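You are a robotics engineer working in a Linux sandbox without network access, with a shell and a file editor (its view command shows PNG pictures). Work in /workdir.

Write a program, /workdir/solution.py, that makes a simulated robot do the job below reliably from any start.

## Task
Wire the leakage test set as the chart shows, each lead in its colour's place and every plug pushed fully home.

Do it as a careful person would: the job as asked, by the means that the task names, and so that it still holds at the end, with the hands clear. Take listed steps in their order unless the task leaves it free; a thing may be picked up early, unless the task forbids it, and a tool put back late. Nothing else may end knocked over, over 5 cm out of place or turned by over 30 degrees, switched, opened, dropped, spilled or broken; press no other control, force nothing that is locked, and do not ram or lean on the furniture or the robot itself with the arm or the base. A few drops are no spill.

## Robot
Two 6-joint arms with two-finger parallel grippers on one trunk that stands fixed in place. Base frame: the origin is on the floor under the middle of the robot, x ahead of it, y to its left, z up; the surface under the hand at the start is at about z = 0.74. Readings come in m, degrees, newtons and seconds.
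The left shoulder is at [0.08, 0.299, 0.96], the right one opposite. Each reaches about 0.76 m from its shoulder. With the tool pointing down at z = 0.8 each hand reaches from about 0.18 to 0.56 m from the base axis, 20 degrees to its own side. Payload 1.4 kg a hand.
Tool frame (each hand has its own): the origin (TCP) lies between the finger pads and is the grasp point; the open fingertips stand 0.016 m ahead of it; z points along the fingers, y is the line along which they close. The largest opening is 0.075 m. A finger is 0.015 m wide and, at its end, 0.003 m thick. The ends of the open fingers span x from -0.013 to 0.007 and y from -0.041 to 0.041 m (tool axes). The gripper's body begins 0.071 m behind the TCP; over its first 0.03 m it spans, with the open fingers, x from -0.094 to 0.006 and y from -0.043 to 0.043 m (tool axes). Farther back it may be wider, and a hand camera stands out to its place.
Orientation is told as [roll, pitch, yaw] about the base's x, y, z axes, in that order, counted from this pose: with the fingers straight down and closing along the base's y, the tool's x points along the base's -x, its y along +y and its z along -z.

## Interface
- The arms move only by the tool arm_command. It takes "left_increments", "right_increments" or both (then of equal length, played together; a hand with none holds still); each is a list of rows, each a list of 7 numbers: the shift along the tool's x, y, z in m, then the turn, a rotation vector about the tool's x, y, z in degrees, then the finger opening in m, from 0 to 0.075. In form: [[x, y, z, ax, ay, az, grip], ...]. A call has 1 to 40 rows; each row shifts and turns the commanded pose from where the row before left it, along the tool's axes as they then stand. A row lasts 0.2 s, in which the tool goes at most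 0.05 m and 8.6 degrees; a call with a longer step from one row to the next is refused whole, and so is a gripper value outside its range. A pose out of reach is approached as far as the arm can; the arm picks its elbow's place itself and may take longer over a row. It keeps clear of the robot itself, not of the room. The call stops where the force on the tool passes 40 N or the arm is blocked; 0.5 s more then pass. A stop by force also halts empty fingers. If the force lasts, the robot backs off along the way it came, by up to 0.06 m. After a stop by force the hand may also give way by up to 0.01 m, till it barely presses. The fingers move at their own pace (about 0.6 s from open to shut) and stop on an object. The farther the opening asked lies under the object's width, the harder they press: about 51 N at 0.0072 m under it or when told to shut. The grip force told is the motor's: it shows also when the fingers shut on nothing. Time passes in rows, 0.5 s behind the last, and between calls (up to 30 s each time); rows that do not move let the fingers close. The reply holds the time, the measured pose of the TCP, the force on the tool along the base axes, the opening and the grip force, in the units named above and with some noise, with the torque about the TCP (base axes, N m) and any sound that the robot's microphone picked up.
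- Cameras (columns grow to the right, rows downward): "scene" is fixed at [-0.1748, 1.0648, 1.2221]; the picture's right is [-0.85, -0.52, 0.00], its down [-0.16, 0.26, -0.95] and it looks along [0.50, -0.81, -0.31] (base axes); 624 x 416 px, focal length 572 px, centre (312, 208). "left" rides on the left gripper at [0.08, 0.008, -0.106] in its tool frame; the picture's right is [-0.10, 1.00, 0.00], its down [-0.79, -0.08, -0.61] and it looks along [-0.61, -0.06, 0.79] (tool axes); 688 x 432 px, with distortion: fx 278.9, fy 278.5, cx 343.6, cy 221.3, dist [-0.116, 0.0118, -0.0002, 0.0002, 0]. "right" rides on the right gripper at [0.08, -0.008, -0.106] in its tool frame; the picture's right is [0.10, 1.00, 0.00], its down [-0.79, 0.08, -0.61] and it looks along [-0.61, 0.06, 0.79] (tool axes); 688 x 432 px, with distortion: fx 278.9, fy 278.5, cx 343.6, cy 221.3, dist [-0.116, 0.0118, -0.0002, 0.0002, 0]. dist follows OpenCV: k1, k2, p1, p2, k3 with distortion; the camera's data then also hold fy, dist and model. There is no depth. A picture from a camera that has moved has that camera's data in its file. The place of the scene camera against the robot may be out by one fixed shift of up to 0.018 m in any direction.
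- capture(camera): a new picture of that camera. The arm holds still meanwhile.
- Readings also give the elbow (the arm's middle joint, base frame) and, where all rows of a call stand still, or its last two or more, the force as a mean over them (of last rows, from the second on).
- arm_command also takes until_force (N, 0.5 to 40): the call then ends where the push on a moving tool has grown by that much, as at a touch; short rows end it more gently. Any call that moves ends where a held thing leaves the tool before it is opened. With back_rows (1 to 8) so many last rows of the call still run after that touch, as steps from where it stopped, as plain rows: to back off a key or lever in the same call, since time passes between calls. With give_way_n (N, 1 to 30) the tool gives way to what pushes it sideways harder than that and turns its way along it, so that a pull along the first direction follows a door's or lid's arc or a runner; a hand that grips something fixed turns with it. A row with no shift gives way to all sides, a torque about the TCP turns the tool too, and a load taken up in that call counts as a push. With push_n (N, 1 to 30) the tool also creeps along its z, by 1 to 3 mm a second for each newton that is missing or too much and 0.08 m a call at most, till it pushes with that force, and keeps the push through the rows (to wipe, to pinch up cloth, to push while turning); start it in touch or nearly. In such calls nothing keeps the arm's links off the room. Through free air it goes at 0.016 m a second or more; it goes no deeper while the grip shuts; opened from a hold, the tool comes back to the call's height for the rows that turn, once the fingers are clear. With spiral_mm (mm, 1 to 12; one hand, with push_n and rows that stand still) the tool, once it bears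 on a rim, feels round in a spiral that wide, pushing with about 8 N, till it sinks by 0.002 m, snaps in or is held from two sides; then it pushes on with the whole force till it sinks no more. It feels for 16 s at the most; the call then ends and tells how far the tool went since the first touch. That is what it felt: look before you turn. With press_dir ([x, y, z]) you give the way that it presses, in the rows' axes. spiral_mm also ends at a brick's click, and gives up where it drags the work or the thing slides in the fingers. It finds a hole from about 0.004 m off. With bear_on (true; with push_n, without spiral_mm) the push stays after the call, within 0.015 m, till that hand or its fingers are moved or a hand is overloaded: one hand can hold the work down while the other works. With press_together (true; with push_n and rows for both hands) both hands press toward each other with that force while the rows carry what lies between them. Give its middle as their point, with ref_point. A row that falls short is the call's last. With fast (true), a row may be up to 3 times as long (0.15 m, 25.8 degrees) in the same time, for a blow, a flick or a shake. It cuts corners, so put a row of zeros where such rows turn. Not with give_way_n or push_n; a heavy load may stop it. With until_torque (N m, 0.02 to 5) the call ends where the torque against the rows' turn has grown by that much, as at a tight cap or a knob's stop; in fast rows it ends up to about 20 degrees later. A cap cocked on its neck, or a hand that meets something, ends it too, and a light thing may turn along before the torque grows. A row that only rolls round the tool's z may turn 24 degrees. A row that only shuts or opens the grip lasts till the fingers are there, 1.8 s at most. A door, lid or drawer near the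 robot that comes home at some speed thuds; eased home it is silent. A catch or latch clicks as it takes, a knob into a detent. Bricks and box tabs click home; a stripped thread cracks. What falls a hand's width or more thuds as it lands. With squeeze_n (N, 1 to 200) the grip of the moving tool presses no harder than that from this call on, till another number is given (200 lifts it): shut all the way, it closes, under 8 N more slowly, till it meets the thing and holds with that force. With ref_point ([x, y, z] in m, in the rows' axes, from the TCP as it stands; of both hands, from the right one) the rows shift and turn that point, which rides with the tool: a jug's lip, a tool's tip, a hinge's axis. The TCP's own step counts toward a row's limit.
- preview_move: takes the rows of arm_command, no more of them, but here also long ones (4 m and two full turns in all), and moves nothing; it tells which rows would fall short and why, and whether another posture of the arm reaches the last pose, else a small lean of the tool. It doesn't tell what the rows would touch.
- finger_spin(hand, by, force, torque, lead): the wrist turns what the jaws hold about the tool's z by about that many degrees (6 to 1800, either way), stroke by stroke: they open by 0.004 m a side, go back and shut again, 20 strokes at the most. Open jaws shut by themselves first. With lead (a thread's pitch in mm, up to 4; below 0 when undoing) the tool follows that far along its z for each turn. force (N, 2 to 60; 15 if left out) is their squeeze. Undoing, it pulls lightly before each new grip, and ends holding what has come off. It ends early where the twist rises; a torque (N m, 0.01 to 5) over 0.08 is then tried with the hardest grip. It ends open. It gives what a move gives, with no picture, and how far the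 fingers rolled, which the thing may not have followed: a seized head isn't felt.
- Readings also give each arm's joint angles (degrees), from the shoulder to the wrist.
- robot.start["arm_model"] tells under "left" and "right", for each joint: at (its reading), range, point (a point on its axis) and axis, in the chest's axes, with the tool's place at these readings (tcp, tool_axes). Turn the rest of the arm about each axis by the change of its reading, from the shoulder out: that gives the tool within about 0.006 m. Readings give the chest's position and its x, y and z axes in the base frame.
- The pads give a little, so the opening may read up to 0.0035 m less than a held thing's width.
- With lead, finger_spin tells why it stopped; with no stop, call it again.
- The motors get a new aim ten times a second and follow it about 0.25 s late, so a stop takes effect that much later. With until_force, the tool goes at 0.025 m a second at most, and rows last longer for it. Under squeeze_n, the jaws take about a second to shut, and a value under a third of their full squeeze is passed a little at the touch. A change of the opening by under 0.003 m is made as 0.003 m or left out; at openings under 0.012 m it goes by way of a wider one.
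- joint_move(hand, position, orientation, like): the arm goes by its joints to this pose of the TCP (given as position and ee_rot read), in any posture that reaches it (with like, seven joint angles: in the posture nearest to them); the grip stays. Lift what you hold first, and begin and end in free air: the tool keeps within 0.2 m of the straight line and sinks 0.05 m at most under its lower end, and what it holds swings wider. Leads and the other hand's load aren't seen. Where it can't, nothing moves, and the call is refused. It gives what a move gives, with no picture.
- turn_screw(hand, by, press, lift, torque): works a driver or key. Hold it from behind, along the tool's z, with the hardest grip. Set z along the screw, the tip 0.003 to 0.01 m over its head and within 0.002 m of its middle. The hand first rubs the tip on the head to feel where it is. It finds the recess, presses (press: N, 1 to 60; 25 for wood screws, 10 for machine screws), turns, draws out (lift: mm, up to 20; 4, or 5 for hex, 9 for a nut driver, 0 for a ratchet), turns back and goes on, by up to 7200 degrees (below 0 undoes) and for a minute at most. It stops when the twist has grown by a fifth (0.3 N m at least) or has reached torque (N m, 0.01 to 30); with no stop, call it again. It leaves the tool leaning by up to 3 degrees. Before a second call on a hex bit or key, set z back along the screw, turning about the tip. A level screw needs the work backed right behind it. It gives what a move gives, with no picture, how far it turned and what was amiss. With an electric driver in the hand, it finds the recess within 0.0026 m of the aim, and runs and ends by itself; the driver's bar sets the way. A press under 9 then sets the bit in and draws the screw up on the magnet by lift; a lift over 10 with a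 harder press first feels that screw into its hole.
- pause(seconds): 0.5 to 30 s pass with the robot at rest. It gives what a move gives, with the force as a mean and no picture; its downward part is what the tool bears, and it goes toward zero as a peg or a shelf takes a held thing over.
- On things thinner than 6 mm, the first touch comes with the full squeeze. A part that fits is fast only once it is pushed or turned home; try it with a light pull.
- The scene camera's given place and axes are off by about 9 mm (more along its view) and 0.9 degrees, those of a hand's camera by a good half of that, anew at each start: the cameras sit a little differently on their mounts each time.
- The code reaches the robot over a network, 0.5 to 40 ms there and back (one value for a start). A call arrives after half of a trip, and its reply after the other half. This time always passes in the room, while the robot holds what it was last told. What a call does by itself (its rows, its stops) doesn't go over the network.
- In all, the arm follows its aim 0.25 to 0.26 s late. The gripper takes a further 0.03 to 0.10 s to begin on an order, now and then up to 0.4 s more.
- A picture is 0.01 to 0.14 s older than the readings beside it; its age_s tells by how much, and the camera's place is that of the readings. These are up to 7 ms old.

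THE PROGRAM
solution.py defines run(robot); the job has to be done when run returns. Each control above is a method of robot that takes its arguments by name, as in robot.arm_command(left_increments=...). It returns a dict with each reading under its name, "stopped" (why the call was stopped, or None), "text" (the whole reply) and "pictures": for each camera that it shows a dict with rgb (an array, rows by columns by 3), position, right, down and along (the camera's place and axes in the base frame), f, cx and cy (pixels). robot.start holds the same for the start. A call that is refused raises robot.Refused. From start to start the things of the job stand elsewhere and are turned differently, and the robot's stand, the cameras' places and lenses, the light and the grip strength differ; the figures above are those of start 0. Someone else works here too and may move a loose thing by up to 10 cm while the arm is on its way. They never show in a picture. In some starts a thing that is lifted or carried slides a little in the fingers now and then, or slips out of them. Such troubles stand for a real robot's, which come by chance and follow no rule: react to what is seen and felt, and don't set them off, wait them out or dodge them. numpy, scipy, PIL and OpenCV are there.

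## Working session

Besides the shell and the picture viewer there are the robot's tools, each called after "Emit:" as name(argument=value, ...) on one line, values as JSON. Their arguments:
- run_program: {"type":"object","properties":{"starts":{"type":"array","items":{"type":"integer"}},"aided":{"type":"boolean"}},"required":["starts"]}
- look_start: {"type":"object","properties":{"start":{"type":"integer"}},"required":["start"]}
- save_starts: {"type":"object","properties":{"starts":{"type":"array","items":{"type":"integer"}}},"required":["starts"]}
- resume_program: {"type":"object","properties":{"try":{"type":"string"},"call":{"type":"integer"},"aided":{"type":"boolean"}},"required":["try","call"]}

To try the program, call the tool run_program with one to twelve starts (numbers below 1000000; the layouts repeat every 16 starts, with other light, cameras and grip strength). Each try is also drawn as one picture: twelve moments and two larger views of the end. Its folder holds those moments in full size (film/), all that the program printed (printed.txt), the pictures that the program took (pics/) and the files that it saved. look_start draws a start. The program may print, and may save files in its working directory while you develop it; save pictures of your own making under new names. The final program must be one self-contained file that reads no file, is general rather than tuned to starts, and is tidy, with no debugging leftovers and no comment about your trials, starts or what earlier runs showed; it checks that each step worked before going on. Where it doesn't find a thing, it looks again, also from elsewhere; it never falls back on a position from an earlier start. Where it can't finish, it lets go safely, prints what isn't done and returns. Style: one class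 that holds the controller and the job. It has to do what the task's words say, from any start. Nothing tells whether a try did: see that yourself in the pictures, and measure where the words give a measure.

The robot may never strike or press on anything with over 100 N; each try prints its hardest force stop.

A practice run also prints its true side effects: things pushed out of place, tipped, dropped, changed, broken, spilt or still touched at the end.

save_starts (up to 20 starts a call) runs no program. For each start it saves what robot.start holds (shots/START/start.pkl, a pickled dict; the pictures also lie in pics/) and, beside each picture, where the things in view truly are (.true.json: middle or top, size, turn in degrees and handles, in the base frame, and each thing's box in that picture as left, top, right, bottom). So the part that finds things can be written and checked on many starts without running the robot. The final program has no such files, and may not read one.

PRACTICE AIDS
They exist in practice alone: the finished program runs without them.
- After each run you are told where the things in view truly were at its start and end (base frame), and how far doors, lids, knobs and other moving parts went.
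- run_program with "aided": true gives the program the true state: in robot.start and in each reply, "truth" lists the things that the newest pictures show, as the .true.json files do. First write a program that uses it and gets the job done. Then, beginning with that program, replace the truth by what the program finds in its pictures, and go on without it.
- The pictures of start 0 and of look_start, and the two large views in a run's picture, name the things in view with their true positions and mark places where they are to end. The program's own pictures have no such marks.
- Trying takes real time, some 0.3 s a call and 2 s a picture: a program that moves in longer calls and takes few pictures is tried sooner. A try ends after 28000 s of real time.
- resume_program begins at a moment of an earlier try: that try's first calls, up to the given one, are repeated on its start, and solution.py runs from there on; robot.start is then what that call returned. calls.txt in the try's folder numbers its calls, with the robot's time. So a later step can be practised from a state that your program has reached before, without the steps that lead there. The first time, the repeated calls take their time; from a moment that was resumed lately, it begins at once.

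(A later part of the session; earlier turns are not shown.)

```bash
cd /workdir; cat src/3_plug.py src/4_move.py
```

```text
    # ---------------------------------------------------------------- the plugs

    def note_bench_colour(self, views):
        grid = np.array(list(itertools.product(np.arange(-0.2, -0.02, 0.01), np.arange(-0.2, 0.2, 0.01), [0])))
        colours = []
        for view in views:
            pixels = self.pixels(view, grid)
            colours.append(sample(view.rgb, pixels)[sample(self.clear_mask(view), pixels) > 0.99])
        self.bench_colour[views[0].hand] = np.median(np.vstack(colours), 0)

    def likeness(self, view, colour):
        """How much each pixel looks like the lead of this colour (0 to 1)."""
        if colour not in view.maps:
            bench = self.bench_colour[view.hand]
            logs = np.log((view.rgb + 5 * bench / bench.mean()) / bench)
            hue = np.stack([logs[..., 0] - logs[..., 1], logs[..., 2] - logs[..., 1]], -1)
            own = np.array(HUES[colour])
            share = hue @ own / (own @ own)
            if colour == "black":
                size = int(0.04 * view.lens["f"] / (view.pose[2, 3] + 0.05))
                lit = cv2.blur(cv2.morphologyEx(logs.min(2), cv2.MORPH_CLOSE, np.ones((size, size))), (size // 2,) * 2)
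                grey = np.clip(cv2.GaussianBlur(share, (0, 0), 0.8), -0.3, 1)
                ground = cv2.blur(cv2.morphologyEx(grey, cv2.MORPH_OPEN, np.ones((size, size))), (3, 3))
                dark = ramp(np.minimum(lit - logs.max(2), 0.45) + 0.35 * grey, 0.3, 0.55)
                result = np.maximum(dark, ramp(grey - np.maximum(ground, 0), 0.45, 0.7)) * self.open_to(view, colour)
            else:
                aside = np.abs(hue @ [own[1], -own[0]]) / np.linalg.norm(own)
                result = ramp(share, 0.25, 0.55) * ramp(aside - 0.4 * share * np.linalg.norm(own), 0.15, 0.0)
            view.maps[colour] = result.astype(np.float32)
        return view.maps[colour]

    def open_to(self, view, colour):
        """1 where no other brightly coloured lead may hide this one."""
        if (colour, "open") not in view.maps:
            others = np.max([self.likeness(view, other) for other in HUES if other not in (colour, "black")], 0)
            view.maps[colour, "open"] = 1 - cv2.dilate(cv2.GaussianBlur(others, (0, 0), 0.6), np.ones((3, 3)))
        return view.maps[colour, "open"]

    def contrast(self, view, colour):
        """A picture that is bright on this colour's plugs and, but for black, blind to shadows."""
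        if (colour, "contrast") not in view.maps:
            bench = unit(self.bench_colour[view.hand])
            own = bench * np.exp([HUES[colour][0], 0, HUES[colour][1]])
            weights = -np.ones(3) / 3 if colour == "black" else unit(own - bench * (own @ bench))
            view.maps[colour, "contrast"] = (view.rgb @ weights).astype(np.float32)
        return view.maps[colour, "contrast"]

    @staticmethod
    def plug_outline(eye):
        """Points and normals of a plug's outline seen from eye, and their part: 0 body, 1 relief, 2 pin."""
        core, parts = BODY - ROUNDING - RIM, []
        for axis, first, second in itertools.product(range(3), (-1, 1), (-1, 1)):
            i, j = (axis + 1) % 3, (axis + 2) % 3
            if (first * eye[i] > core[i]) != (second * eye[j] > core[j]):
                edge = np.zeros((12 if axis == 0 else 7, 3))
                edge[:, i], edge[:, j] = first * core[i], second * core[j]
                edge[:, axis] = np.linspace(-0.9, 0.9, len(edge)) * core[axis]
                normal = unit(np.cross(np.eye(3)[axis], eye - edge[0]))
                normal *= np.sign(normal[i] * first + normal[j] * second)
                parts.append((edge + ROUNDING * normal, normal, 0))
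        side = unit(np.cross([1, 0, 0], eye))
        for angle in np.radians(np.arange(15, 360, 15)):
            normal = np.cos(angle) * side + np.sin(angle) * unit(np.cross(eye, side))
            if abs(np.sin(2 * angle)) > 0.1:
                parts.append(([core * np.sign(normal) + ROUNDING * normal], normal, 0))
        share = np.linspace(0.15, 0.85, 6)[:, None]
        for normal in (side, -side):
            radii = RELIEF_RADII[0] + share * (RELIEF_RADII[1] - RELIEF_RADII[0])
            parts.append(((-BODY[0] + share * (RELIEF_END + BODY[0])) * [1, 0, 0] + radii * normal, normal, 1))
            parts.append(((BODY[0] + share * (PIN_TIP - BODY[0])) * [1, 0, 0] + PIN_RADIUS * normal, normal, 2))
        points = np.vstack([part[0] for part in parts])
        normals = np.vstack([np.tile(part[1], (len(part[0]), 1)) for part in parts])
        kinds = np.concatenate([np.full(len(part[0]), part[2]) for part in parts])
        sight = eye - points + 1e-9
        ends = np.sort([(sign * (BODY + 0.0005) - points) / sight for sign in (-1, 1)], 0)
        behind_body = (kinds > 0) & (ends[0].max(1) < ends[1].min(1)) & (ends[1].min(1) > 0)
        crossed = (kinds == 0) & (np.abs(points @ side) < RELIEF_RADII[0] + 0.0004) & (points[:, 0] < 1e-4 - core[0])
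        shown = ~behind_body & ~crossed
        return points[shown], normals[shown], kinds[shown]

    def plug_edges(self, view, colour, plug, reach, in_hand):
        """The edges that a picture shows near a plug's outline, and how many of them should show."""
        frame = inverse(view.pose)
        points, normals, kinds = self.plug_outline(inverse(frame @ plug)[:3, 3])
        seen, outward = apply(frame @ plug, points), normals @ (frame @ plug)[:3, :3].T
        pixels, across = self.outline_in(view.lens, seen, outward, unit(np.cross(seen, outward)))
        offsets, falls = self.find_edges(self.contrast(view, colour), pixels, across, reach)
        targets = pixels + offsets[:, None] * across
        shown = (sample(self.open_to(view, colour), pixels) > 0.7) & (kinds < 2)
        shown &= in_hand or sample(self.clear_mask(view), pixels) > 0.7
        found = shown & (falls > 1.0) & (sample(self.likeness(view, colour), targets - 2 * across) > 0.25)
        return (view.lens, frame, points[found], targets[found], across[found]), max(shown.sum(), 0.6 * len(points))

    def fit_plug(self, views, colour, guess, spread, reaches=(4, 3, 2, 2), in_hand=False):
        """True a plug's pose on its outline; returns it with the share of the outline that fits."""
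        plug = guess
        for reach in reaches:
            edges, counts = zip(*[self.plug_edges(view, colour, plug, reach, in_hand) for view in views])
            if min(len(edge[2]) for edge in edges) < 12:
                return guess, 0.0
            plug, miss, _ = self.align(edges, plug, guess, np.diag(np.asarray(spread) ** -2), reach / 4)
        return plug, (np.abs(miss) < 1).sum() / sum(counts)

    def resting(self, views, colour, guess, reaches=(4, 3, 2, 2)):
        """How a plug rests, by two pictures: as guessed unless they show it raised, tipped or rolled."""
        starts = [guess @ pose((0, 0, rise), (roll, 0, 0)) for rise, roll in ((0, 0), (0.002, 0.5), (0.002, -0.5))]
        plug, share = max((self.fit_plug(views, colour, start, PROPPED, reaches) for start in starts), key=lambda fit: fit[1])
        propped = plug[2, 3] > BODY[2] + 0.0016 or abs(plug[2, 0]) > 0.06
        return plug if propped and share > 0.5 and plug[2, 3] > BODY[2] else guess

    def plug_match(self, view, colour, plug, shifts=np.zeros((1, 3))):
        """How well a plug's shape fits the colour at each shift of this pose, and how much of it shows."""
        points, normals, kinds = self.plug_outline(apply(inverse(plug), view.pose[:3, 3]))
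        inside, outside = (points - 0.0022 * normals)[kinds == 0], (points + 0.0025 * normals)[kinds < 2]
        ends = np.outer([-0.020, -0.024, -0.028, -0.032, 0.037, 0.040, 0.043, 0.046], [1, 0, 0])
        pixels = self.pixels(view, apply(plug, np.vstack([inside, ends, outside])) + shifts[:, None])
        shown = sample(self.clear_mask(view), pixels) * sample(self.open_to(view, colour), pixels)
        values = shown * sample(self.likeness(view, colour), pixels)
        body, tail, ahead, rim = ((values[:, part].sum(1) + 0.5) / (shown[:, part].sum(1) + 1)
                                  for part in np.split(np.arange(shown.shape[1]), len(inside) + np.array([0, 4, 8])))
        return 0.75 * (body - rim) + 0.25 * (tail - ahead), shown.mean(1)

    def cable_match(self, view, colour, plug):
        """How well a thin line of this colour runs on behind a plug, and how much of that way shows."""
        lengths = np.arange(1, 19) * 0.003
        bends = np.array(list(itertools.product(np.linspace(-0.4, 0.4, 9), np.linspace(-30, 30, 21))))
        angles = heading(plug) + bends[:, :1] + bends[:, 1:] * lengths
        along = np.stack([np.cos(angles), np.sin(angles), 0 * angles], -1)
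        paths = apply(plug, [RELIEF_END, 0, 0]) - np.cumsum(0.003 * along, 1)
        paths[..., 2] = 0.003 + 0.004 * np.exp(-lengths / 0.02)
        pixels = self.pixels(view, paths + np.array([0, -0.007, 0.007])[:, None, None, None] * np.cross([0, 0, 1], along))
        shown = sample(self.clear_mask(view) * self.open_to(view, colour), pixels[0])
        middle, left, right = sample(self.likeness(view, colour), pixels)
        ridge = (shown * (middle - np.maximum(left, right))).sum(1) / np.maximum(shown.sum(1), 8)
        return ridge.max(), shown[ridge.argmax()].mean()

    def plug_guesses(self, view, colour):
        """Poses at which plugs of one colour may lie, from one picture."""
        grid = np.stack(np.meshgrid(np.arange(-0.42, -0.004, 0.0015), np.arange(-0.48, 0.48, 0.0015), [0.008]), -1)[:, :, 0]
        top = sample(self.likeness(view, colour) * self.clear_mask(view), self.pixels(view, grid))
        thick = 0.9 * cv2.GaussianBlur(top, (0, 0), 3) + 0.1 * cv2.GaussianBlur(top, (0, 0), 6)
        peaks = (thick == cv2.dilate(thick, np.ones((11, 11)))) & (thick > 0.42)
        shifts = np.array(list(itertools.product(*[np.arange(-0.009, 0.0091, 0.003)] * 2, [0])))
        yaws, guesses = np.radians(np.arange(0, 360, 12)), []
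        for x, y, _ in grid[peaks][np.argsort(-thick[peaks])][:14]:
            scores = np.array([self.plug_match(view, colour, lying(x, y, yaw), shifts)[0] for yaw in yaws])
            for _ in range(3):
                turn, shift = np.unravel_index(scores.argmax(), scores.shape)
                if scores.max() > 0.35:
                    guess = pose(shifts[shift]) @ lying(x, y, yaws[turn])
                    for start in (guess, guess @ pose((-0.004, 0, 0), (0, 0, np.pi))):
                        guesses.append(self.fit_plug([view], colour, start, LYING)[0])
                alike = np.abs(np.sin(yaws - yaws[turn]))[:, None] < 0.7
                scores[alike & (np.abs((shifts - shifts[shift]) @ lying(0, 0, yaws[turn])[:3, 1]) < 0.008)] = 0
        return guesses

    def plug_score(self, views, colour, plug):
        """How surely a plug of this colour lies at this pose with its cable behind it (0 to 1)."""
        parts = []
        for matcher in (self.plug_match, self.cable_match):
            values, shown = np.array([np.ravel(matcher(view, colour, plug)) for view in views]).T
            parts.append(max(0, values @ shown ** 3 / max((shown ** 3).sum(), 0.4)))
        return ramp(parts[0], 0.3, 0.9) * (0.4 + 0.6 * parts[1])

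    def find_plugs(self, views, colour):
        """The plugs of one colour that lie on the bench, the surest first."""
        def rated(poses):
            return [SimpleNamespace(colour=colour, pose=plug, score=self.plug_score(views, colour, plug)) for plug in poses]

        flat = self.distinct(rated(guess for view in views for guess in self.plug_guesses(view, colour)), 0.05)[:6]
        return self.distinct(flat + rated(self.resting(views, colour, plug.pose) for plug in flat))

    @staticmethod
    def distinct(found, least=0.2):
        """The likely ones of these finds, the surest first, each plug once."""
        found = sorted(found, key=lambda plug: -plug.score)
        return [plug for index, plug in enumerate(found) if plug.score > least and all(
            np.linalg.norm(plug.pose[:3, 3] - other.pose[:3, 3]) > 0.012 for other in found[:index])]

    # ---------------------------------------------------------------- the chart

    def chart_colours(self, view):
        """The colours of the chart's ten socket dots from left to right, or None."""
        wall = np.stack(np.meshgrid([0.25], np.arange(0.4, -0.3, -0.001), np.arange(0.4, 0.0, -0.001)), -1)[:, 0]
        picture = sample(view.rgb, self.pixels(view, wall.transpose(1, 0, 2))) + 5
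        shade = picture / cv2.GaussianBlur(cv2.morphologyEx(picture, cv2.MORPH_CLOSE, np.ones((21, 21))), (0, 0), 3)
        ink = cv2.morphologyEx(1 - shade.min(2), cv2.MORPH_OPEN, cv2.getStructuringElement(cv2.MORPH_ELLIPSE, (7, 7)))
        blobs = cv2.GaussianBlur(ink, (0, 0), 2) - cv2.GaussianBlur(ink, (0, 0), 6)
        rows, columns = np.nonzero((blobs == cv2.dilate(blobs, np.ones((11, 11)))) & (blobs > 0.08))
        dots = np.c_[columns, rows][np.argsort(-blobs[rows, columns])[:150]].astype(float)
        shares = ((SOCKET_Y[0] - SOCKET_Y) / (SOCKET_Y[0] - SOCKET_Y[-1]))[:, None]
        readings = []
        for first, last in itertools.permutations(dots, 2):
            span = last - first
            if not 120 < span[0] < 500 or abs(span[1]) > 0.15 * span[0]:
                continue
            misses = np.linalg.norm(((first + shares * span)[:, None] - dots) * [1, 3], axis=2) / span[0]
            if misses.min(1).max() < 0.035:
                tints = sample(cv2.GaussianBlur(shade, (0, 0), 1), dots[misses.argmin(1)])
                names = [min(INKS, key=lambda name: np.linalg.norm(np.log(tint / INKS[name]))) for tint in tints]
                if all(names.count(name) == 2 for name in INKS):
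                    readings.append((misses.min(1).sum(), names))
        return min(readings)[1] if readings else None
    # ---------------------------------------------------------------- moving

    def rows_between(self, hand, here, aim, step):
        """Rows that take the commanded pose straight from one tool pose to another."""
        change = twist(inverse(here) @ aim)
        count = int(max(1, np.ceil(np.linalg.norm(change[:3]) / step), np.ceil(np.linalg.norm(change[3:]) / 0.12)))
        shifts = [pose(turn=-change[3:] * index / count)[:3, :3] @ change[:3] / count for index in range(count)]
        return [np.r_[shift, np.degrees(change[3:] / count), self.grip[hand]].tolist() for shift in shifts]

    def rows_for(self, hand, aims, step):
        starts = [self.tool_reading(hand)] + aims
        return [row for here, aim in zip(starts, aims) for row in self.rows_between(hand, here, aim, step)]

    def play(self, hand, rows, **options):
        """Play rows on one hand; returns why the arm was stopped, or None."""
        for first in range(0, len(rows), 40):
            self.reading = self.robot.arm_command(**{hand + "_increments": rows[first:first + 40]}, **options)
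            if self.reading["stopped"]:
                return self.reading["stopped"]
        return None

    def still(self, hand, count=1):
        return [[0.0] * 6 + [self.grip[hand]]] * count

    def move(self, hand, *targets, step=0.03, **options):
        """Take the hand through these poses; returns why it was stopped, or None."""
        aims = [self.aim_for(hand, target)[0] for target in targets]
        return self.play(hand, self.rows_for(hand, aims, step) + self.still(hand), **options)

    def settle(self, hand, target, tolerance):
        """Work off what the joints' friction leaves of the way to a pose; tolerance goes by the bench's axes."""
        for _ in range(8):
            here = self.where(hand)
            miss = twist(inverse(here) @ target)
            if np.all(np.abs(here[:3, 3] - target[:3, 3]) < tolerance) and np.linalg.norm(miss[3:]) < 0.012:
                break
            if self.move(hand, here @ pose(0.7 * miss[:3], 0.5 * miss[3:])):
                break

    def set_grip(self, hand, opening, **options):
        self.grip[hand] = opening
        self.play(hand, self.still(hand, 2), **options)

    def park(self, hand):
        here = self.tool_reading(hand)
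        way = [pose((0, 0, max(0, 0.9 - here[2, 3]))) @ here, hand_pose((0.28, 0.42 * SIDE[hand], 0.99), 0, 0)]
        self.play(hand, self.rows_for(hand, way, 0.04))

    def on_bench(self, target):
        """A pose in the base frame as a pose on the bench."""
        return inverse(pose(self.errors[:3], (0, 0, self.errors[3]))) @ target

    def survey(self, hand):
        """Look at the instruments from all over the working space and calibrate this hand."""
        side, views = SIDE[hand], []
        self.set_grip(hand, OPEN)
        for x, y, z, yaw, tilt in ((0.30, 0.05, 0.98, 0, 32), (0.28, 0.15, 1.0, 0, 30), (0.28, -0.05, 1.0, 0, 30),
                                   (0.34, 0.1, 0.94, 0, 38), (0.26, 0.0, 0.92, 0, 30)):
            self.play(hand, self.rows_for(hand, [hand_pose((x, side * y, z), yaw, tilt)], 0.04) + self.still(hand))
            views.append(self.snap(hand))
            sighting = self.find_sockets(views[-1])
            if sighting:
                break
        else:
            raise self.Stuck("the %s hand's camera does not find the sockets" % hand)
        self.sightings.append(sighting)
        self.calibrate()
        for x, y, z, yaw, tilt in ((-0.12, 0.00, 0.17, 0, 30), (-0.10, -0.08, 0.10, 15, 30), (-0.17, -0.03, 0.13, 0, 0),
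                                   (-0.17, 0.08, 0.09, 30, 12), (-0.09, 0.16, 0.10, -20, 30), (-0.19, 0.12, 0.08, -35, 10),
                                   (-0.08, 0.06, 0.08, 0, 25), (-0.20, 0.03, 0.10, 0, 30)):
            target = hand_pose((x, side * y, z), side * yaw, tilt)
            if self.aim_for(hand, target)[1] > 3:
                self.move(hand, target, step=0.04)
                views.append(self.snap(hand))
                sighting = self.find_sockets(views[-1])
                if sighting:
                    self.sightings.append(sighting)
                    self.calibrate()
        if not self.find_fingertips(views):
            raise self.Stuck("the %s hand's fingertips do not show" % hand)
        views = self.refit_views(views)
        if not views:
            raise self.Stuck("the %s hand's camera does not make out the panels" % hand)
        self.note_bench_colour(views)
        return views
```

```bash
cd /workdir; cat src/5_job.py
```

```text
    # ---------------------------------------------------------------- finding the way

    def use(self, hand):
        """Make room for this hand."""
        if self.working != hand:
            self.park(self.working)
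        self.working = hand

    def travel(self, hand, target, height=0.1, step=0.03, **options):
        """Go to a pose by way of a height at which the fingers pass over plugs and cables."""
        start = self.where(hand)
        way = [pose((0, 0, max(0, height - end[2, 3]))) @ end for end in (start, target)]
        if np.linalg.norm(twist(inverse(start) @ target)[3:]) > 2.2:
            way.insert(1, hand_pose((way[0][:3, 3] + way[1][:3, 3]) / 2, 0, TILT))
        return self.move(hand, *way, target, step=step, **options)

    def shift(self, hand, *steps, **options):
        """Move the hand by these steps along the bench's axes, each counted from where it is now."""
        return self.move(hand, *[pose(step) @ self.where(hand) for step in steps], step=0.012, **options)

    def as_seen(self, view, target):
        """The pose to ask for so that the hand truly gets to the target, going by its last picture."""
        return self.where(view.hand) @ inverse(self.hand_in(view)) @ target

    def spare(self, hand, target):
        """The degrees that the joints have to spare at a pose and a little beyond and above it."""
        return min(self.aim_for(hand, pose(shift) @ target)[1] for shift in ((0.012, 0, 0), (0, 0, 0.06)))

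    def clearance(self, target, gap):
        """How far a hand at this pose stays from the instruments and the plugs in them."""
        camera = lattice((0.05, 0.1), (-0.032, 0.032), (-0.15, -0.1))
        parts = [GRIPPER, camera] + [(FINGER + [0, gap / 2, 0]) * [1, side, 1] for side in (-1, 1)]
        points = apply(target, np.vstack([np.linspace(first, second, 12) for part in parts
                                          for first, second in itertools.combinations(part, 2)]))
        boxes = [((0, -0.236, -1), (0.2, 0.236, 0.075)), ((0.03, -0.236, -1), (0.2, -0.1, 0.11))]
        boxes += [((-0.038, SOCKET_Y[socket] - 0.007, -1), (0, SOCKET_Y[socket] + 0.007, 0.047)) for socket in self.plugged]
        return min(np.maximum(low - points, points - high).max(1).min() for low, high in boxes)

    def middle(self):
        """The y on the bench that lies straight ahead of the robot."""
        return self.on_bench(pose((0.4, 0, 0)))[1, 3]

    def overview(self, y, ahead=0.0):
        """Two pictures from above of the bench around this y."""
        hand = self.working
        if SIDE[hand] * (y - self.middle()) < -0.06:
            hand = HANDS[1 - HANDS.index(hand)]
        self.use(hand)
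        self.grip[hand] = OPEN
        views = []
        for x, aside in ((-0.2, -0.035), (-0.13, 0.035)):
            self.travel(hand, hand_pose((x + ahead, y + aside, 0.15), 0, 3), step=0.04)
            views.append(self.look(hand))
        return views

    def clutter(self, views, points, but=None):
        """How much the leads, but for one, cover these places (0 to 1)."""
        total = weight = 0
        for view in views:
            pixels = self.pixels(view, points)
            shown = sample(self.clear_mask(view), pixels)
            leads = np.max([self.likeness(view, colour) for colour in HUES if colour != but], 0)
            if but:
                leads = leads * (1 - cv2.dilate(self.likeness(view, but), np.ones((3, 3))))
            total, weight = total + shown * sample(leads, pixels), weight + shown
        return (total + 0.01) / (weight + 0.1)

    # ---------------------------------------------------------------- taking a plug and putting it down

    @staticmethod
    def hold_on(plug, turn=0, tilt=TILT):
        """The hand's pose on a resting plug, turned against it by some degrees, and the plug's pose in
        that hand once the fingers have squared it up."""
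        pads = pose(apply(plug, [-0.007, 0, 0]), (0, 0, heading(plug) + np.radians(turn)))
        pads = pads @ pose(turn=(0, -np.arcsin(plug[2, 0]) * np.cos(np.radians(turn)), 0))
        grasp = pads @ hand_pose((-0.006, 0, -0.0025), 0, tilt)
        return grasp, inverse(grasp) @ pads @ pose(turn=(0, 0, np.pi * (abs(turn) > 90))) @ pose((0.007, 0, 0))

    def holds_plug(self, hand):
        return abs(self.reading[hand + "_finger_gap"] - 2 * BODY[1] + 0.0008) < 0.002

    def see_held(self, view, colour, held):
        """The plug's pose in the hand: as it was, unless the picture shows that it has slid."""
        before = self.hand_in(view) @ held
        plug, share = self.fit_plug([view], colour, before, HELD, (8, 5, 3, 2), in_hand=True)
        slide = twist(inverse(before) @ plug)
        print("   slide", (slide[:3] * 1e3).round(1), np.degrees(slide[3:]).round(1), round(share, 2))
        if share < 0.5 or (abs(slide[2]) < 0.001 and abs(slide[4]) < 0.035):
            return held
        return held @ pose(slide[:3] * [0, 0, 1], slide[3:] * [0, 1, 0])

    def snagged(self, view, colour, held):
        """Whether another cable runs between the fingers, over the held plug."""
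        top = lattice(np.linspace(-0.014, 0.010, 9), np.linspace(-0.005, 0.005, 11), [BODY[2]])
        hidden = 1 - sample(self.open_to(view, colour), self.pixels(view, apply(self.hand_in(view) @ held, top)))
        print("   hidden", hidden.mean().round(2))
        return hidden.mean() > 0.15

    def way_in(self, views, colour, grasp, tried):
        """Where the shut fingers can come down beside or on a plug without landing on another cable,
        as a shift from the grasp in its own level axes."""
        level = lying(*grasp[:2, 3], facing(grasp))
        column = lattice(np.linspace(-0.003, 0.013, 6), np.linspace(-0.007, 0.007, 8), (0.009, 0.018, 0.027))
        shifts = lattice((0, -0.016, 0.014), (0, -0.008, 0.008, -0.016, 0.016), [0])
        cost = self.clutter(views, apply(level, shifts[:, None] + column), colour).mean(1)
        cost += 2 * np.linalg.norm(shifts, axis=1) + [0.3 * tried.count(index) for index in range(len(shifts))]
        print("   way", cost.round(2))
        tried.append(cost.argmin())
        return level[:3, :3] @ shifts[cost.argmin()]

    def close_look(self, hand, plug, turn, tilt):
        """Look at a plug from beside and from behind; returns the pictures and its pose, or None for that."""
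        hover = pose((0, 0, 0.05)) @ self.hold_on(plug.pose, turn, tilt)[0]
        sides = [pose((0, 0, 0.03)) @ hover @ pose((0, aside, 0)) for aside in (-0.055, 0.055)]
        self.travel(hand, max(sides, key=lambda side: min(self.spare(hand, side), 15) + 1000 * min(self.clearance(side, 0.03), 0.015)))
        views = [self.look(hand)]
        self.move(hand, pose((0, 0, 0.02)) @ hover, hover)
        views.append(self.look(hand))
        flat, share = self.fit_plug(views[1:], plug.colour, lying(*plug.pose[:2, 3], heading(plug.pose)), LYING, (8, 5, 3, 2))
        self.note("flat", plug.colour, flat, share)
        poses = [self.resting(views, plug.colour, guess, (6, 4, 3, 2)) for guess in (flat, plug.pose)]
        if poses[0] is flat and share > 0.7:
            poses = [flat]
        score, seen = max(((self.plug_score(views, plug.colour, seen), seen) for seen in poses), key=lambda pair: pair[0])
        self.note("hover", plug.colour, seen, score)
        return views, seen if score > 0.25 else None

    def pick(self, hand, plug, turn, tilt):
        """Shut the fingers on a plug; returns its pose in the hand, or None.  The fingers come down
        shut and open only just above the plug, so that they part any cables that hang over it."""
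        self.use(hand)
        self.grip[hand] = opening = 0.024 + 0.0003 * min(abs(turn), 180 - abs(turn))
        views, seen = self.close_look(hand, plug, turn, tilt)
        if seen is None:
            self.mistaken.append(plug)
            return None
        plug.pose = seen
        grasp, held = self.hold_on(seen, turn, tilt)
        aside = self.way_in(views, plug.colour, grasp, self.ways_tried)
        grasp = self.as_seen(views[1], grasp)
        self.set_grip(hand, 0.0)
        above = pose((0, 0, 0.02)) @ grasp
        self.move(hand, pose(aside + [0, 0, 0.025]) @ above, pose(aside + [0, 0, 0.001]) @ above, step=0.008)
        if aside.any():
            self.settle(hand, pose(aside) @ above, 0.002)
            self.move(hand, above, step=0.005)
        self.settle(hand, above, 0.0015)
        self.set_grip(hand, opening)
        if not self.move(hand, pose((0, 0, 0.001)) @ grasp, step=0.005, until_force=SNAG):
            self.settle(hand, grasp, 0.0013)
        self.set_grip(hand, 0.0)
        view = self.look(hand)
        off = twist(inverse(self.hand_in(view) @ held) @ self.hold_on(seen)[0] @ self.hold_on(seen)[1])
        held = held @ pose(np.clip(off[:3], -0.004, 0.004) * [1, 0, 1], off[3:] * [0, 1, 0])
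        shut, share = self.fit_plug([view], plug.colour, self.hand_in(view) @ held, SQUARED, (8, 5, 3, 2), in_hand=True)
        self.note("seen", plug.colour, shut, share)
        pushed = (inverse(self.hand_in(view) @ held) @ shut)[0, 3]
        self.note("shut", plug.colour, self.hand_in(view) @ held, self.hand_in(view)[2, 3])
        if self.reading[hand + "_finger_gap"] > 0.007:
            return held @ pose((pushed * (abs(pushed) > 0.003), 0, 0))
        self.let_go(hand)
        return None

    def lift(self, hand, colour, held):
        """Raise the plug a little; returns whether it comes freely and sits well in the fingers."""
        if not self.holds_plug(hand):
            return False
        back = -0.01 * (self.where(hand) @ held)[:3, 0]
        if self.shift(hand, back + [0, 0, 0.006], back + [0, 0, 0.04], until_force=SNAG):
            return False
        view = self.look(hand)
        self.note("lifted", colour, self.hand_in(view) @ held, 0)
        return self.holds_plug(hand) and not self.snagged(view, colour, self.see_held(view, colour, held))

    def carry(self, hand, held, goal, anchor):
        """Take the held plug to a pose in an arc as high as its lead allows, whose other end is at the
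        anchor.  The cable thus comes out from under others and is laid over them.  Returns whether it got there."""
        start, end = self.where(hand), goal @ inverse(held)
        swing = facing(end) - facing(start)
        way = []
        for share in np.linspace(0, 1, 7):
            step = pose(turn=(0, 0, share * swing)) @ start
            step[:3, 3] = start[:3, 3] + share * (end[:3, 3] - start[:3, 3])
            step[0, 3] = min(step[0, 3], -0.085)
            step[2, 3] = np.clip(np.sqrt(max(0, SLACK ** 2 - np.sum((step[:2, 3] - anchor[:2]) ** 2))), 0.075, 0.18)
            while step[2, 3] > 0.095 and self.aim_for(hand, step)[1] < 3:
                step[2, 3] -= 0.02
            way.append(step)
        stopped = self.move(hand, *way, pose((0, 0, 0.03)) @ end, end, step=0.02, until_force=SNAG)
        return not stopped and self.holds_plug(hand)

    def let_go(self, hand):
        """Open the fingers a little and raise them."""
        self.set_grip(hand, 0.024)
        self.shift(hand, (-0.002, 0, 0.015), (-0.008, 0, 0.06))

    def free_spot(self, views, hand, held, plug, near, taker):
        """A pose for a plug on the bench near this place and clear of the leads, turned toward the sockets
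        as far as the hand can, and in reach of the taker."""
        patch = lattice(np.arange(-0.033, 0.037, 0.003), np.arange(-0.018, 0.019, 0.003), (0.003, 0.025))
        spots = lattice(np.arange(-0.2, -0.065, 0.01), np.arange(-0.22, 0.231, 0.01), [0])
        cost = self.clutter(views, spots[:, None] + patch).mean(1) + 0.4 * np.linalg.norm(spots[:, :2] - near, axis=1)
        cost += np.maximum(0, SIDE[hand] * (self.middle() - spots[:, 1]) - 0.15) * 10
        cost += np.maximum(0, SIDE[taker] * (self.middle() - spots[:, 1]) - 0.15) * 10
        for share in (0, 0.25, 0.5, 0.75, 1):
            for x, y, _ in spots[np.argsort(cost)[:40]]:
                spot = lying(x, y, share * heading(plug.pose))
                if self.spare(hand, spot @ inverse(held)) > 6 and (share or self.spare(taker, self.hold_on(spot)[0]) > 10):
                    return spot
        return lying(*plug.pose[:2, 3], heading(plug.pose))

    def lay_down(self, hand, held, spot):
        """Put the held plug on the bench at this pose, or as near to it as its lead lets it come."""
        target, here = spot @ inverse(held), self.where(hand)
        height = 0.07 if np.linalg.norm(here[:2, 3] - target[:2, 3]) > 0.06 else 0.02
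        if self.travel(hand, pose((0, 0, 0.004)) @ target, height, 0.015, until_force=SNAG):
            here = self.where(hand)
            self.shift(hand, (min(0, -0.07 - here[0, 3]), 0, 0.01 - here[2, 3]), until_force=SNAG)
        else:
            self.settle(hand, target, (0.005, 0.005, 0.002))
        self.let_go(hand)

    # ---------------------------------------------------------------- plugging in

    def at_socket(self, socket):
        return self.seat(socket) @ inverse(self.hold_on(lying(0, 0))[1])

    def line_up(self, hand, socket, held, view, offset):
        """Bring the pin's tip just before its socket; returns the gap that is left."""
        target = pose(offset - [PIN_LENGTH + 0.004, 0, 0]) @ self.seat(socket) @ inverse(held)
        for _ in range(5):
            aim = self.as_seen(view, target)
            self.move(hand, aim, step=0.008)
            self.settle(hand, aim, (0.0015, 0.0005, 0.0005))
            view = self.look(hand)
            miss = apply(self.hand_in(view) @ held, [PIN_TIP, 0, 0]) - [0, SOCKET_Y[socket], SOCKET_Z] - offset
            self.note("near", self.chart[socket], self.hand_in(view) @ held, 0)
            if np.linalg.norm(miss[1:]) < 0.0009:
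                break
        return -miss[0]

    def press(self, hand, held, gap):
        """Push the held plug straight in, ever harder, and rock it where it sticks.  The soft joints are
        wound up so that their force acts along the pin.  Returns how deep the pin went and whether it snapped."""
        start, origin = self.posture(hand, self.joint_reading(hand)), self.where(hand)
        bench = pose(turn=(0, 0, self.errors[3]))[:3, :3]
        tip = start.tool[:3, 3] + bench @ (apply(origin @ held, [PIN_TIP, 0, 0]) - apply(origin, -FINGERTIPS))
        jacobian = np.c_[np.cross(start.axes, tip - start.points), start.axes].T
        command, aside, depth, snapped = start.tool, np.array([0.0, 0.0, -1.5]), min(0.003, 0.006 - gap), False

        def lean(travel, force, pitch=0, yaw=0):
            nonlocal command
            joints = np.linalg.solve(jacobian, np.r_[bench[:, 0] * travel, bench @ np.radians([0, pitch, yaw])])
            joints += jacobian[:3].T @ bench @ (aside * min(1, force / 8) + [force, 0, 0]) / STIFFNESS
            aim = self.posture(hand, start.joints + np.degrees(joints)).tool
            stopped = self.play(hand, self.rows_between(hand, command, aim, 0.012) + self.still(hand, 3))
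            command = self.posture(hand, self.joint_reading(hand)).tool if stopped else aim
            return stopped

        depth, log = max(0.002, -gap), []
        for force, pitch, yaw in PUSHES:
            stopped = lean(gap + depth + FLEX * force, force, pitch, yaw)
            reached = self.where(hand)[0, 3] - origin[0, 3] - gap - FLEX * force
            log.append("%d/%d/%d:%.1f(%.0f,%.0f,%.0f)" % (force, pitch, yaw, reached * 1e3, *self.reading[hand + "_ft_force"]))
            if stopped:
                break
            depth = reached if force else depth
            if snapped or (force >= 12 and depth < 0.005):
                break
            snapped = "snap" in str(self.reading.get("heard"))
            if force >= 7:
                aside[1:] += 0.4 * (bench.T @ self.reading[hand + "_ft_force"])[1:]
        print("   press", *log, snapped)
        if depth > 0.007:
            lean(gap + depth, 1.5)
        else:
            lean(gap + depth - 0.002, 0)
        return depth, snapped

    def insert(self, hand, socket, held, anchor):
        """Take the held plug to its socket and push it in; returns the pose in the hand if it is still held."""
        colour, before = self.chart[socket], pose((-PIN_LENGTH - 0.018, 0, 0)) @ self.seat(socket)
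        if not self.carry(hand, held, before, anchor):
            return held
        for dy, dz in ((0, 0), (0, 0), (0, 2), (0, -2)):
            view = self.look(hand)
            if not self.holds_plug(hand):
                break
            held = self.see_held(view, colour, held)
            self.note("stand", colour, self.hand_in(view) @ held, 0)
            gap = self.line_up(hand, socket, held, view, np.array([0, dy, dz]) / 1000)
            depth, snapped = self.press(hand, held, gap)
            if depth > 0.007:
                self.plugged[socket] = colour
                self.let_go(hand)
                return None
            held = held @ pose((-np.clip(depth, -0.005, 0.005), 0, 0))
            self.move(hand, before @ inverse(held), step=0.008)
        return held

    def hand_for(self, socket):
        """The hand to work at a socket: the one in use if it reaches well."""
        spare = {hand: self.spare(hand, self.at_socket(socket)) for hand in HANDS}
        return self.working if spare[self.working] > 8 else max(spare, key=spare.get)

    def look_at(self, socket, aside=0.0):
        """A picture of a socket and its neighbours from close above."""
        hand = self.hand_for(socket)
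        self.use(hand)
        self.grip[hand] = 0.024
        self.travel(hand, pose((-0.01, aside, 0.06)) @ self.at_socket(socket))
        return self.look(hand)

    def standing_out(self, view, socket):
        """How far the plug in this socket is from home, or None if the picture shows none there."""
        fits = []
        for start in (0, -0.004, -0.008, -0.012):
            guess = pose((start, 0, 0)) @ self.seat(socket)
            plug, share = self.fit_plug([view], self.chart[socket], guess, SEATED, (3, 2, 2), in_hand=True)
            fits.append((share, self.seat(socket)[0, 3] - plug[0, 3]))
        print("   out", socket, np.round(fits, 4).tolist())
        share, out = max(fits)
        return out if share > 0.55 else None

    def push_home(self, view, socket, out):
        """Take hold of a plug that stands out of its socket and push it in."""
        hand, held = view.hand, self.hold_on(lying(0, 0))[1]
        grasp = self.as_seen(view, pose((-out, 0, 0)) @ self.at_socket(socket))
        self.move(hand, pose((0, 0, 0.02)) @ grasp, step=0.01)
        self.settle(hand, pose((0, 0, 0.02)) @ grasp, 0.0015)
        self.move(hand, grasp, step=0.005)
        self.settle(hand, grasp, (0.0015, 0.0007, 0.0015))
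        self.set_grip(hand, 0.0)
        if self.holds_plug(hand):
            self.press(hand, held, out - PIN_LENGTH)
        self.let_go(hand)

    def secure(self, socket):
        """See that the plug in this socket is fully home, or strike it off the list if it has come out."""
        out = None
        for aside in (0.0, 0.025, -0.025, 0.0):
            view = self.look_at(socket, aside)
            out = self.standing_out(view, socket)
            self.note("in", self.chart[socket], self.seat(socket), 0)
            if out is not None:
                if out < HOME:
                    return True
                self.push_home(view, socket, out)
        if out is None:
            del self.plugged[socket]
        return False

    def inspect(self):
        """Check all plugs once more; returns the sockets that are not as they should be."""
        faulty = [socket for socket in range(10) if socket not in self.plugged]
        groups = [(0, 1), (2, 3), (4, 5, 6), (7, 8, 9)]
        for group in groups if self.working == "left" else groups[::-1]:
            view = self.look_at(group[1], SOCKET_Y[list(group)].mean() - SOCKET_Y[group[1]])
            for socket in set(group) & set(self.plugged):
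                out = self.standing_out(view, socket)
                if (out is None or out >= HOME) and not self.secure(socket):
                    faulty.append(socket)
        return sorted(faulty)

    # ---------------------------------------------------------------- the job

    def read_chart(self):
        for hand in (self.working, *HANDS):
            self.use(hand)
            readings = []
            for x, y, z, tilt in ((-0.04, 0.03, 0.26, 58), (0.0, 0.08, 0.27, 56), (-0.1, 0.0, 0.26, 60), (-0.06, 0.12, 0.3, 55)):
                target = hand_pose((x, y, z), 0, tilt)
                if self.spare(hand, target) > 5:
                    self.travel(hand, target, step=0.04)
                    readings.append(self.chart_colours(self.snap(hand)))
                    if readings[-1] and readings.count(readings[-1]) == 2:
                        return readings[-1]
        raise self.Stuck("the chart cannot be read")

    def sockets_of(self, colour):
        return [socket for socket in range(10) if self.chart[socket] == colour]

    def open_sockets(self, colour):
        return [socket for socket in self.sockets_of(colour) if socket not in self.plugged]

    def locate(self, colour):
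        """Find the loose plugs of a lead, first where they were last seen, then all along the bench.
        Returns them and the pictures that show them."""
        wanted, best, shown = len(self.open_sockets(colour)), [], []
        places = [(0, np.mean([plug.pose[1, 3] for plug in self.loose[colour]]))] if self.loose[colour] else []
        for x, y in places + [(0, SOCKET_Y[self.sockets_of(colour)].mean()), (0.03, 0.17), (-0.05, 0.09), (0.03, 0),
                              (-0.05, -0.09), (0.03, -0.17), (-0.06, 0.2), (-0.06, -0.2)]:
            views = self.overview(y, x)
            plugs = self.find_plugs(views, colour)
            for plug in plugs:
                plug.score *= 0.6 ** sum(np.linalg.norm((plug.pose - other.pose)[:3, 3]) < 0.012 for other in self.mistaken)
                plug.score *= 0.5 if abs(plug.pose[1, 3]) > 0.275 else 1
            plugs = self.distinct(plugs)[:wanted]
            for plug in plugs:
                self.note("found", colour, plug.pose, plug.score)
            if plugs and (not best or plugs[0].score > best[0].score):
                best, shown = plugs, views
            if best and best[0].score > 0.42:
                break
        if not best:
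            raise self.Stuck("no loose %s plug is to be seen" % colour)
        self.loose[colour] = [plug for plug in best if plug.score > min(0.42, 0.7 * best[0].score)]
        return self.loose[colour], shown

    def pair_up(self, plugs, sockets):
        """Which plug goes into which socket next: so that the lead is neither crossed nor dragged
        and does not come to hang over its other plug."""
        plugs = sorted(plugs, key=lambda plug: -plug.pose[1, 3])
        costs = {}
        for taken, socket in itertools.product(range(len(plugs)), sockets):
            cost = abs(plugs[taken].pose[1, 3] - SOCKET_Y[socket]) * 0.01
            if len(plugs) == 2:
                apart = abs(plugs[1 - taken].pose[1, 3] - SOCKET_Y[socket])
                cost += (taken != sockets.index(socket)) * (1 - 2 * (self.cross and plugs[0].colour == 'blue')) + 30 * max(0, apart - 0.27) + 2 * (apart < 0.03)
                cost += 0.5 * ((SOCKET_Y[socket] > plugs[1 - taken].pose[1, 3]) != (taken == 0))
            costs[taken, socket] = cost
        taken, socket = min(costs, key=costs.get)
        return plugs[taken], socket

    def choose_grasp(self, plug, socket):
        """The hand, turn and tilt with which to take a plug, and whether it can go straight to its socket."""
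        options = []
        for hand, turn, tilt in itertools.product(HANDS, (0, 15, -15, 30, -30, 180), (TILT, 14, 0)):
            grasp = self.hold_on(plug.pose, turn, tilt)[0]
            spare = self.spare(hand, grasp)
            if spare > 4 and self.clearance(grasp, 0.026) > 0.001:
                spare_there = self.spare(hand, self.at_socket(socket))
                direct = turn != 180 and tilt == TILT and spare_there > 8
                worth = 100 * direct - min(abs(turn), 40) + 0.2 * tilt + 0.5 * min(spare, spare_there if direct else 30, 30)
                options.append((worth + 3 * (hand == self.working), hand, turn, tilt, direct))
        if not options:
            raise self.Stuck("a %s plug lies out of reach" % plug.colour)
        return max(options)[1:]

    def advance(self, colour):
        """Plug in one more plug of this lead, or bring it nearer to that."""
        plugs, views = self.locate(colour)
        plug, socket = self.pair_up(plugs, self.open_sockets(colour))
        ends = [self.seat(other) @ pose((RELIEF_END, 0, 0)) for other in self.sockets_of(colour) if other in self.plugged]
        anchor = (ends + [other.pose for other in plugs if other is not plug] + [plug.pose])[0][:3, 3]
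        hand, turn, tilt, direct = self.choose_grasp(plug, socket)
        print(colour, socket, hand, turn, tilt, direct)
        self.use(hand)
        if not direct:
            views = views + self.overview(self.middle())
        held = self.pick(hand, plug, turn, tilt)
        if held is None:
            return
        near, taker = plug.pose[:2, 3], hand
        if self.lift(hand, colour, held):
            self.ways_tried = []
            if direct:
                held = self.insert(hand, socket, held, anchor)
            else:
                near, taker = (-0.11, SOCKET_Y[socket]), self.hand_for(socket)
                self.carry(hand, held, pose((0, 0, 0.03)) @ self.free_spot(views, hand, held, plug, near, taker), anchor)
        if held is None:
            self.loose[colour] = [other for other in plugs if other is not plug]
            self.secure(socket)
        elif self.reading[hand + "_finger_gap"] > 0.007:
            plug.pose = self.free_spot(views, hand, held, plug, near, taker)
            self.lay_down(hand, held, plug.pose)

    def prepare(self):
        self.ways_tried, self.mistaken = [], []
        for hand in ("right", "left"):
            self.use(hand)
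            self.survey(hand)
        self.chart = self.read_chart()
        found = {colour: [] for colour in HUES}
        for y in (0.13, -0.13):
            views = self.overview(y)
            for colour in HUES:
                found[colour] += self.find_plugs(views, colour)
        for colour in HUES:
            self.loose[colour] = self.distinct(found[colour], 0.42)[:2]

    def wire(self):
        """Plug the leads in and check them; returns the sockets that are not done."""
        for _ in range(3):
            for colour in ORDER:
                try:
                    for _ in range(6):
                        if self.open_sockets(colour):
                            self.advance(colour)
                except self.Stuck as reason:
                    print("Put off:", reason)
            faulty = self.inspect()
            if not faulty:
                break
        return faulty
```

```bash
cd /workdir; cat devlib.py full.py ed.py sm.py lg.sh
```

```text
import pickle,time,numpy as np,cv2,os
np.set_printoptions(suppress=True,precision=4,linewidth=170)
def source(parts=None):
    import glob
    return ''.join(open(f).read() for f in sorted(glob.glob('/workdir/src/*.py')) if parts is None or f.split('/')[-1][0] in parts)
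class Spy:
    """logs calls of the robot"""
    def __init__(s,r): s.r=r; s.start=r.start; s.Refused=r.Refused; s.n=0; s.truth=r.start.get('truth'); s.log=[]; s.last=r.start
    def __getattr__(s,name):
        def f(**kw):
            o=getattr(s.r,name)(**kw); s.n+=1
            if o.get('truth'): s.truth=o['truth']
            if 'clock' in o: s.last=o
            if o.get('stopped'): print('   [stop]',s.n,o['stopped'].split('(the readings')[0].split('; the comm')[0])
            ex={k:v for k,v in o.items() if not k.startswith(('left','right','chest')) and k not in('text','pictures','truth','clock','stopped','taken')}
            ex={k:v for k,v in ex.items() if not k.startswith('stop')}
            if ex: print('   [extra]',s.n,ex)
            return o
        return f
def mm(v): return (np.asarray(v)*1e3).round(1)
def revive(cls,robot,path):
    r=Spy(robot); w=cls.__new__(cls); w.__dict__.update(pickle.load(open(path,'rb'))); w.robot=r; w.reading=r.pause(seconds=.5); return r,w
def dev_class(G):
    """subclass that logs views and compares with the truth"""
    B=G['LeakageSetWiring']; apply=G['apply']; heading=G['heading']
    class Dev(B):
        views=[]; cross=int(os.getcwd().split('start')[-1] or 0)//16%2==1 if 'start' in os.getcwd() else False
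        def snap(s,hand):
            v=B.snap(s,hand); Dev.views.append(dict(hand=hand,pose=v.pose,gap=v.gap,n=s.robot.n,plugged=dict(s.plugged),truth=s.robot.truth,tips=s.fingertips[hand],lens={k:x for k,x in v.lens.items() if k!='rgb'})); return v
        def look(s,hand):
            v=B.look(s,hand); Dev.views[-1]['pose']=v.pose; return v
        def play(s,hand,rows,**o):
            st=B.play(s,hand,rows,**o); import sys as _s
            f=_s._getframe(1); names=[]
            while f and f.f_code.co_name not in('run',): names.append(f.f_code.co_name); f=f.f_back
            h=s.where(hand)
            print(s.robot.n,'%.1f'%s.reading['clock'],hand[0],'<'.join(names[:4]),len(rows),mm(h[:3,3]),np.round(s.reading[hand+'_ft_force']).astype(int),'g%.1f'%(1e3*s.reading[hand+'_finger_gap']),'STOP' if st else '',file=open('trace.txt','a'))
            return st
        def advance(s,c):
            s.save('state%d.pkl'%s.robot.n); s.dump(); s.count=getattr(s,'count',0)+1
            if s.count>getattr(s,'limit',20): raise RuntimeError('limit')
            return B.advance(s,c)
        def origin(s):
            return np.array([min((.49,.54),key=lambda x:abs(x-s.errors[0])),min((-.022,.028,.078,.128),key=lambda y:abs(y-s.errors[1])),.74])
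        def note(s,tag,colour,p,val):
            t=''
            T=[t for t in (s.robot.truth or []) if t['name']==colour+' banana plug']
            if T:
                c=apply(p,[.0085,0,0]); k=min(T,key=lambda t:np.linalg.norm(t['centre']-s.origin()-c))
                t=' err %s %.0f tilt %s'%(mm(c-(k['centre']-s.origin())),(np.degrees(heading(p))-k['yaw']+45)%90-45,k['tilt'])
            print(' %s %s n%d p%d %s h%.0f p%.1f q%.3f gap%.1f%s'%(tag,colour,s.robot.n,len(Dev.views)-1,mm(p[:3,3]),np.degrees(heading(p)),np.degrees(np.arcsin(p[2,0])),val,1e3*s.reading[s.working+'_finger_gap'],t))
        def save(s,name='state.pkl'):
            pickle.dump({k:v for k,v in s.__dict__.items() if k not in('robot','reading')},open(name,'wb'))
        def dump(s):
            s.save('end.pkl')
            pickle.dump(Dev.views,open('views.pkl','wb'))
    return Dev
import sys,traceback,time; sys.path.insert(0,'/workdir')
from devlib import *
exec(source())
def run(robot):
    t0=time.time(); r=Spy(robot); w=dev_class(globals())(r); f=None
    try:
        w.prepare(); print(w.chart,r.n)
        f=w.wire(); w.park(w.working)
    except Exception: traceback.print_exc(file=sys.stdout)
    w.dump(); import resource; print('real',round(time.time()-t0),round(time.process_time()),resource.getrusage(0).ru_maxrss>>10); print(' '*3000,'faulty',f)
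def sub(path,*pairs):
    s=open(path).read()
    for a,b in pairs:
        if isinstance(a,tuple):
            i=s.index(a[0]); j=s.index(a[1],i) if a[1] else len(s); s=s[:i]+b+s[j:]
        else:
            assert a in s,a; s=s.replace(a,b)
    open(path,'w').write(s)
"""compact summary of runs: python3 sm.py PREFIX"""
import sys,glob,re,numpy as np
for d in sorted(glob.glob('/workdir/runs/'+sys.argv[1]+'*')):
    print('==',d.split('/')[-1]); out=''
    for l in open(d+'/printed.txt'):
        l=re.sub(r'\s+',' ',l).replace('[ ','[').strip(); w=l.split()
        if not w: continue
        err=re.search(r'err \[(.*?)\] (\S+) tilt (\S+)',l); e=[float(x) for x in err.group(1).split()] if err else None
        q=re.search(r' q(\S+)',l); n=re.search(r' n(\d+) p(\d+)',l); h=re.search(r' h(\S+) p',l)
        if w[0] in('red','green','yellow','blue','black'): print(out) if out else 0; out='%s %s %s t%s/%s%s'%(w[0],w[1],w[2][0],w[3],w[4],'' if w[5]=='True' else ' VIA')
        elif w[0]=='hover': out+=' n%s p%s h%s q%.2f'%(n.group(1),n.group(2),h.group(1),float(q.group(1)))+(' ERR%s'%e if e and np.linalg.norm(e)>3 else '')+(' tilt'+err.group(3) if err and abs(float(err.group(3))-90)>2 else '')
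        elif w[0]=='shut': g=float(re.search(r'gap(\S+)',l).group(1)); out+=' GAP%.0f'%g if abs(g-13.2)>1.2 else ''
        elif w[0]=='hidden': out+=' HID'+w[1] if float(w[1])>.08 else ''
        elif w[0]=='near': last=e
        elif w[0]=='stand': last=None
        elif w[0]=='press':
            k=re.findall(r'(\d+)/\S+?:(\S+?)\(',l); out+=' |%s F%s/%d d%s%s'%(' '.join('%.0f'%x for x in last) if last else '',k[-1][0],len(k),k[-1][1],'' if w[-1]=='True' else ' NOSNAP'); last=None
        elif w[0]=='out':
            s,o=max(eval(l[l.index('['):])); out+=' OUT%s:%.2f/%.1f'%(w[1],s,o*1e3) if s<.7 or o>.001 else ''
        elif w[0]=='[stop]': out+=' STOP%s(%s)'%(w[1],' '.join(w[8:])[-28:])
        elif w[0]=='found': 
            if e and np.linalg.norm(e)>6 and float(q.group(1))>.5: out+=' FALSE:%s p%s q%.2f'%(w[1],n.group(2),float(q.group(1)))
        elif w[0] in('first','flat','way','seen','lifted','slide','in','[extra]'): 
            if w[0]=='[extra]' and 'snap' not in l: out+=' '+l[8:60]
        else: print(out) if out else 0; out=l[:200]
    print(out)
grep -v "^ *$" runs/$1*/printed.txt | grep -v "extra.*snap" | sed -e 's/np.float64//g' -e 's/  */ /g' -e 's/\[ /[/g' | cut -c1-${2:-200}
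```

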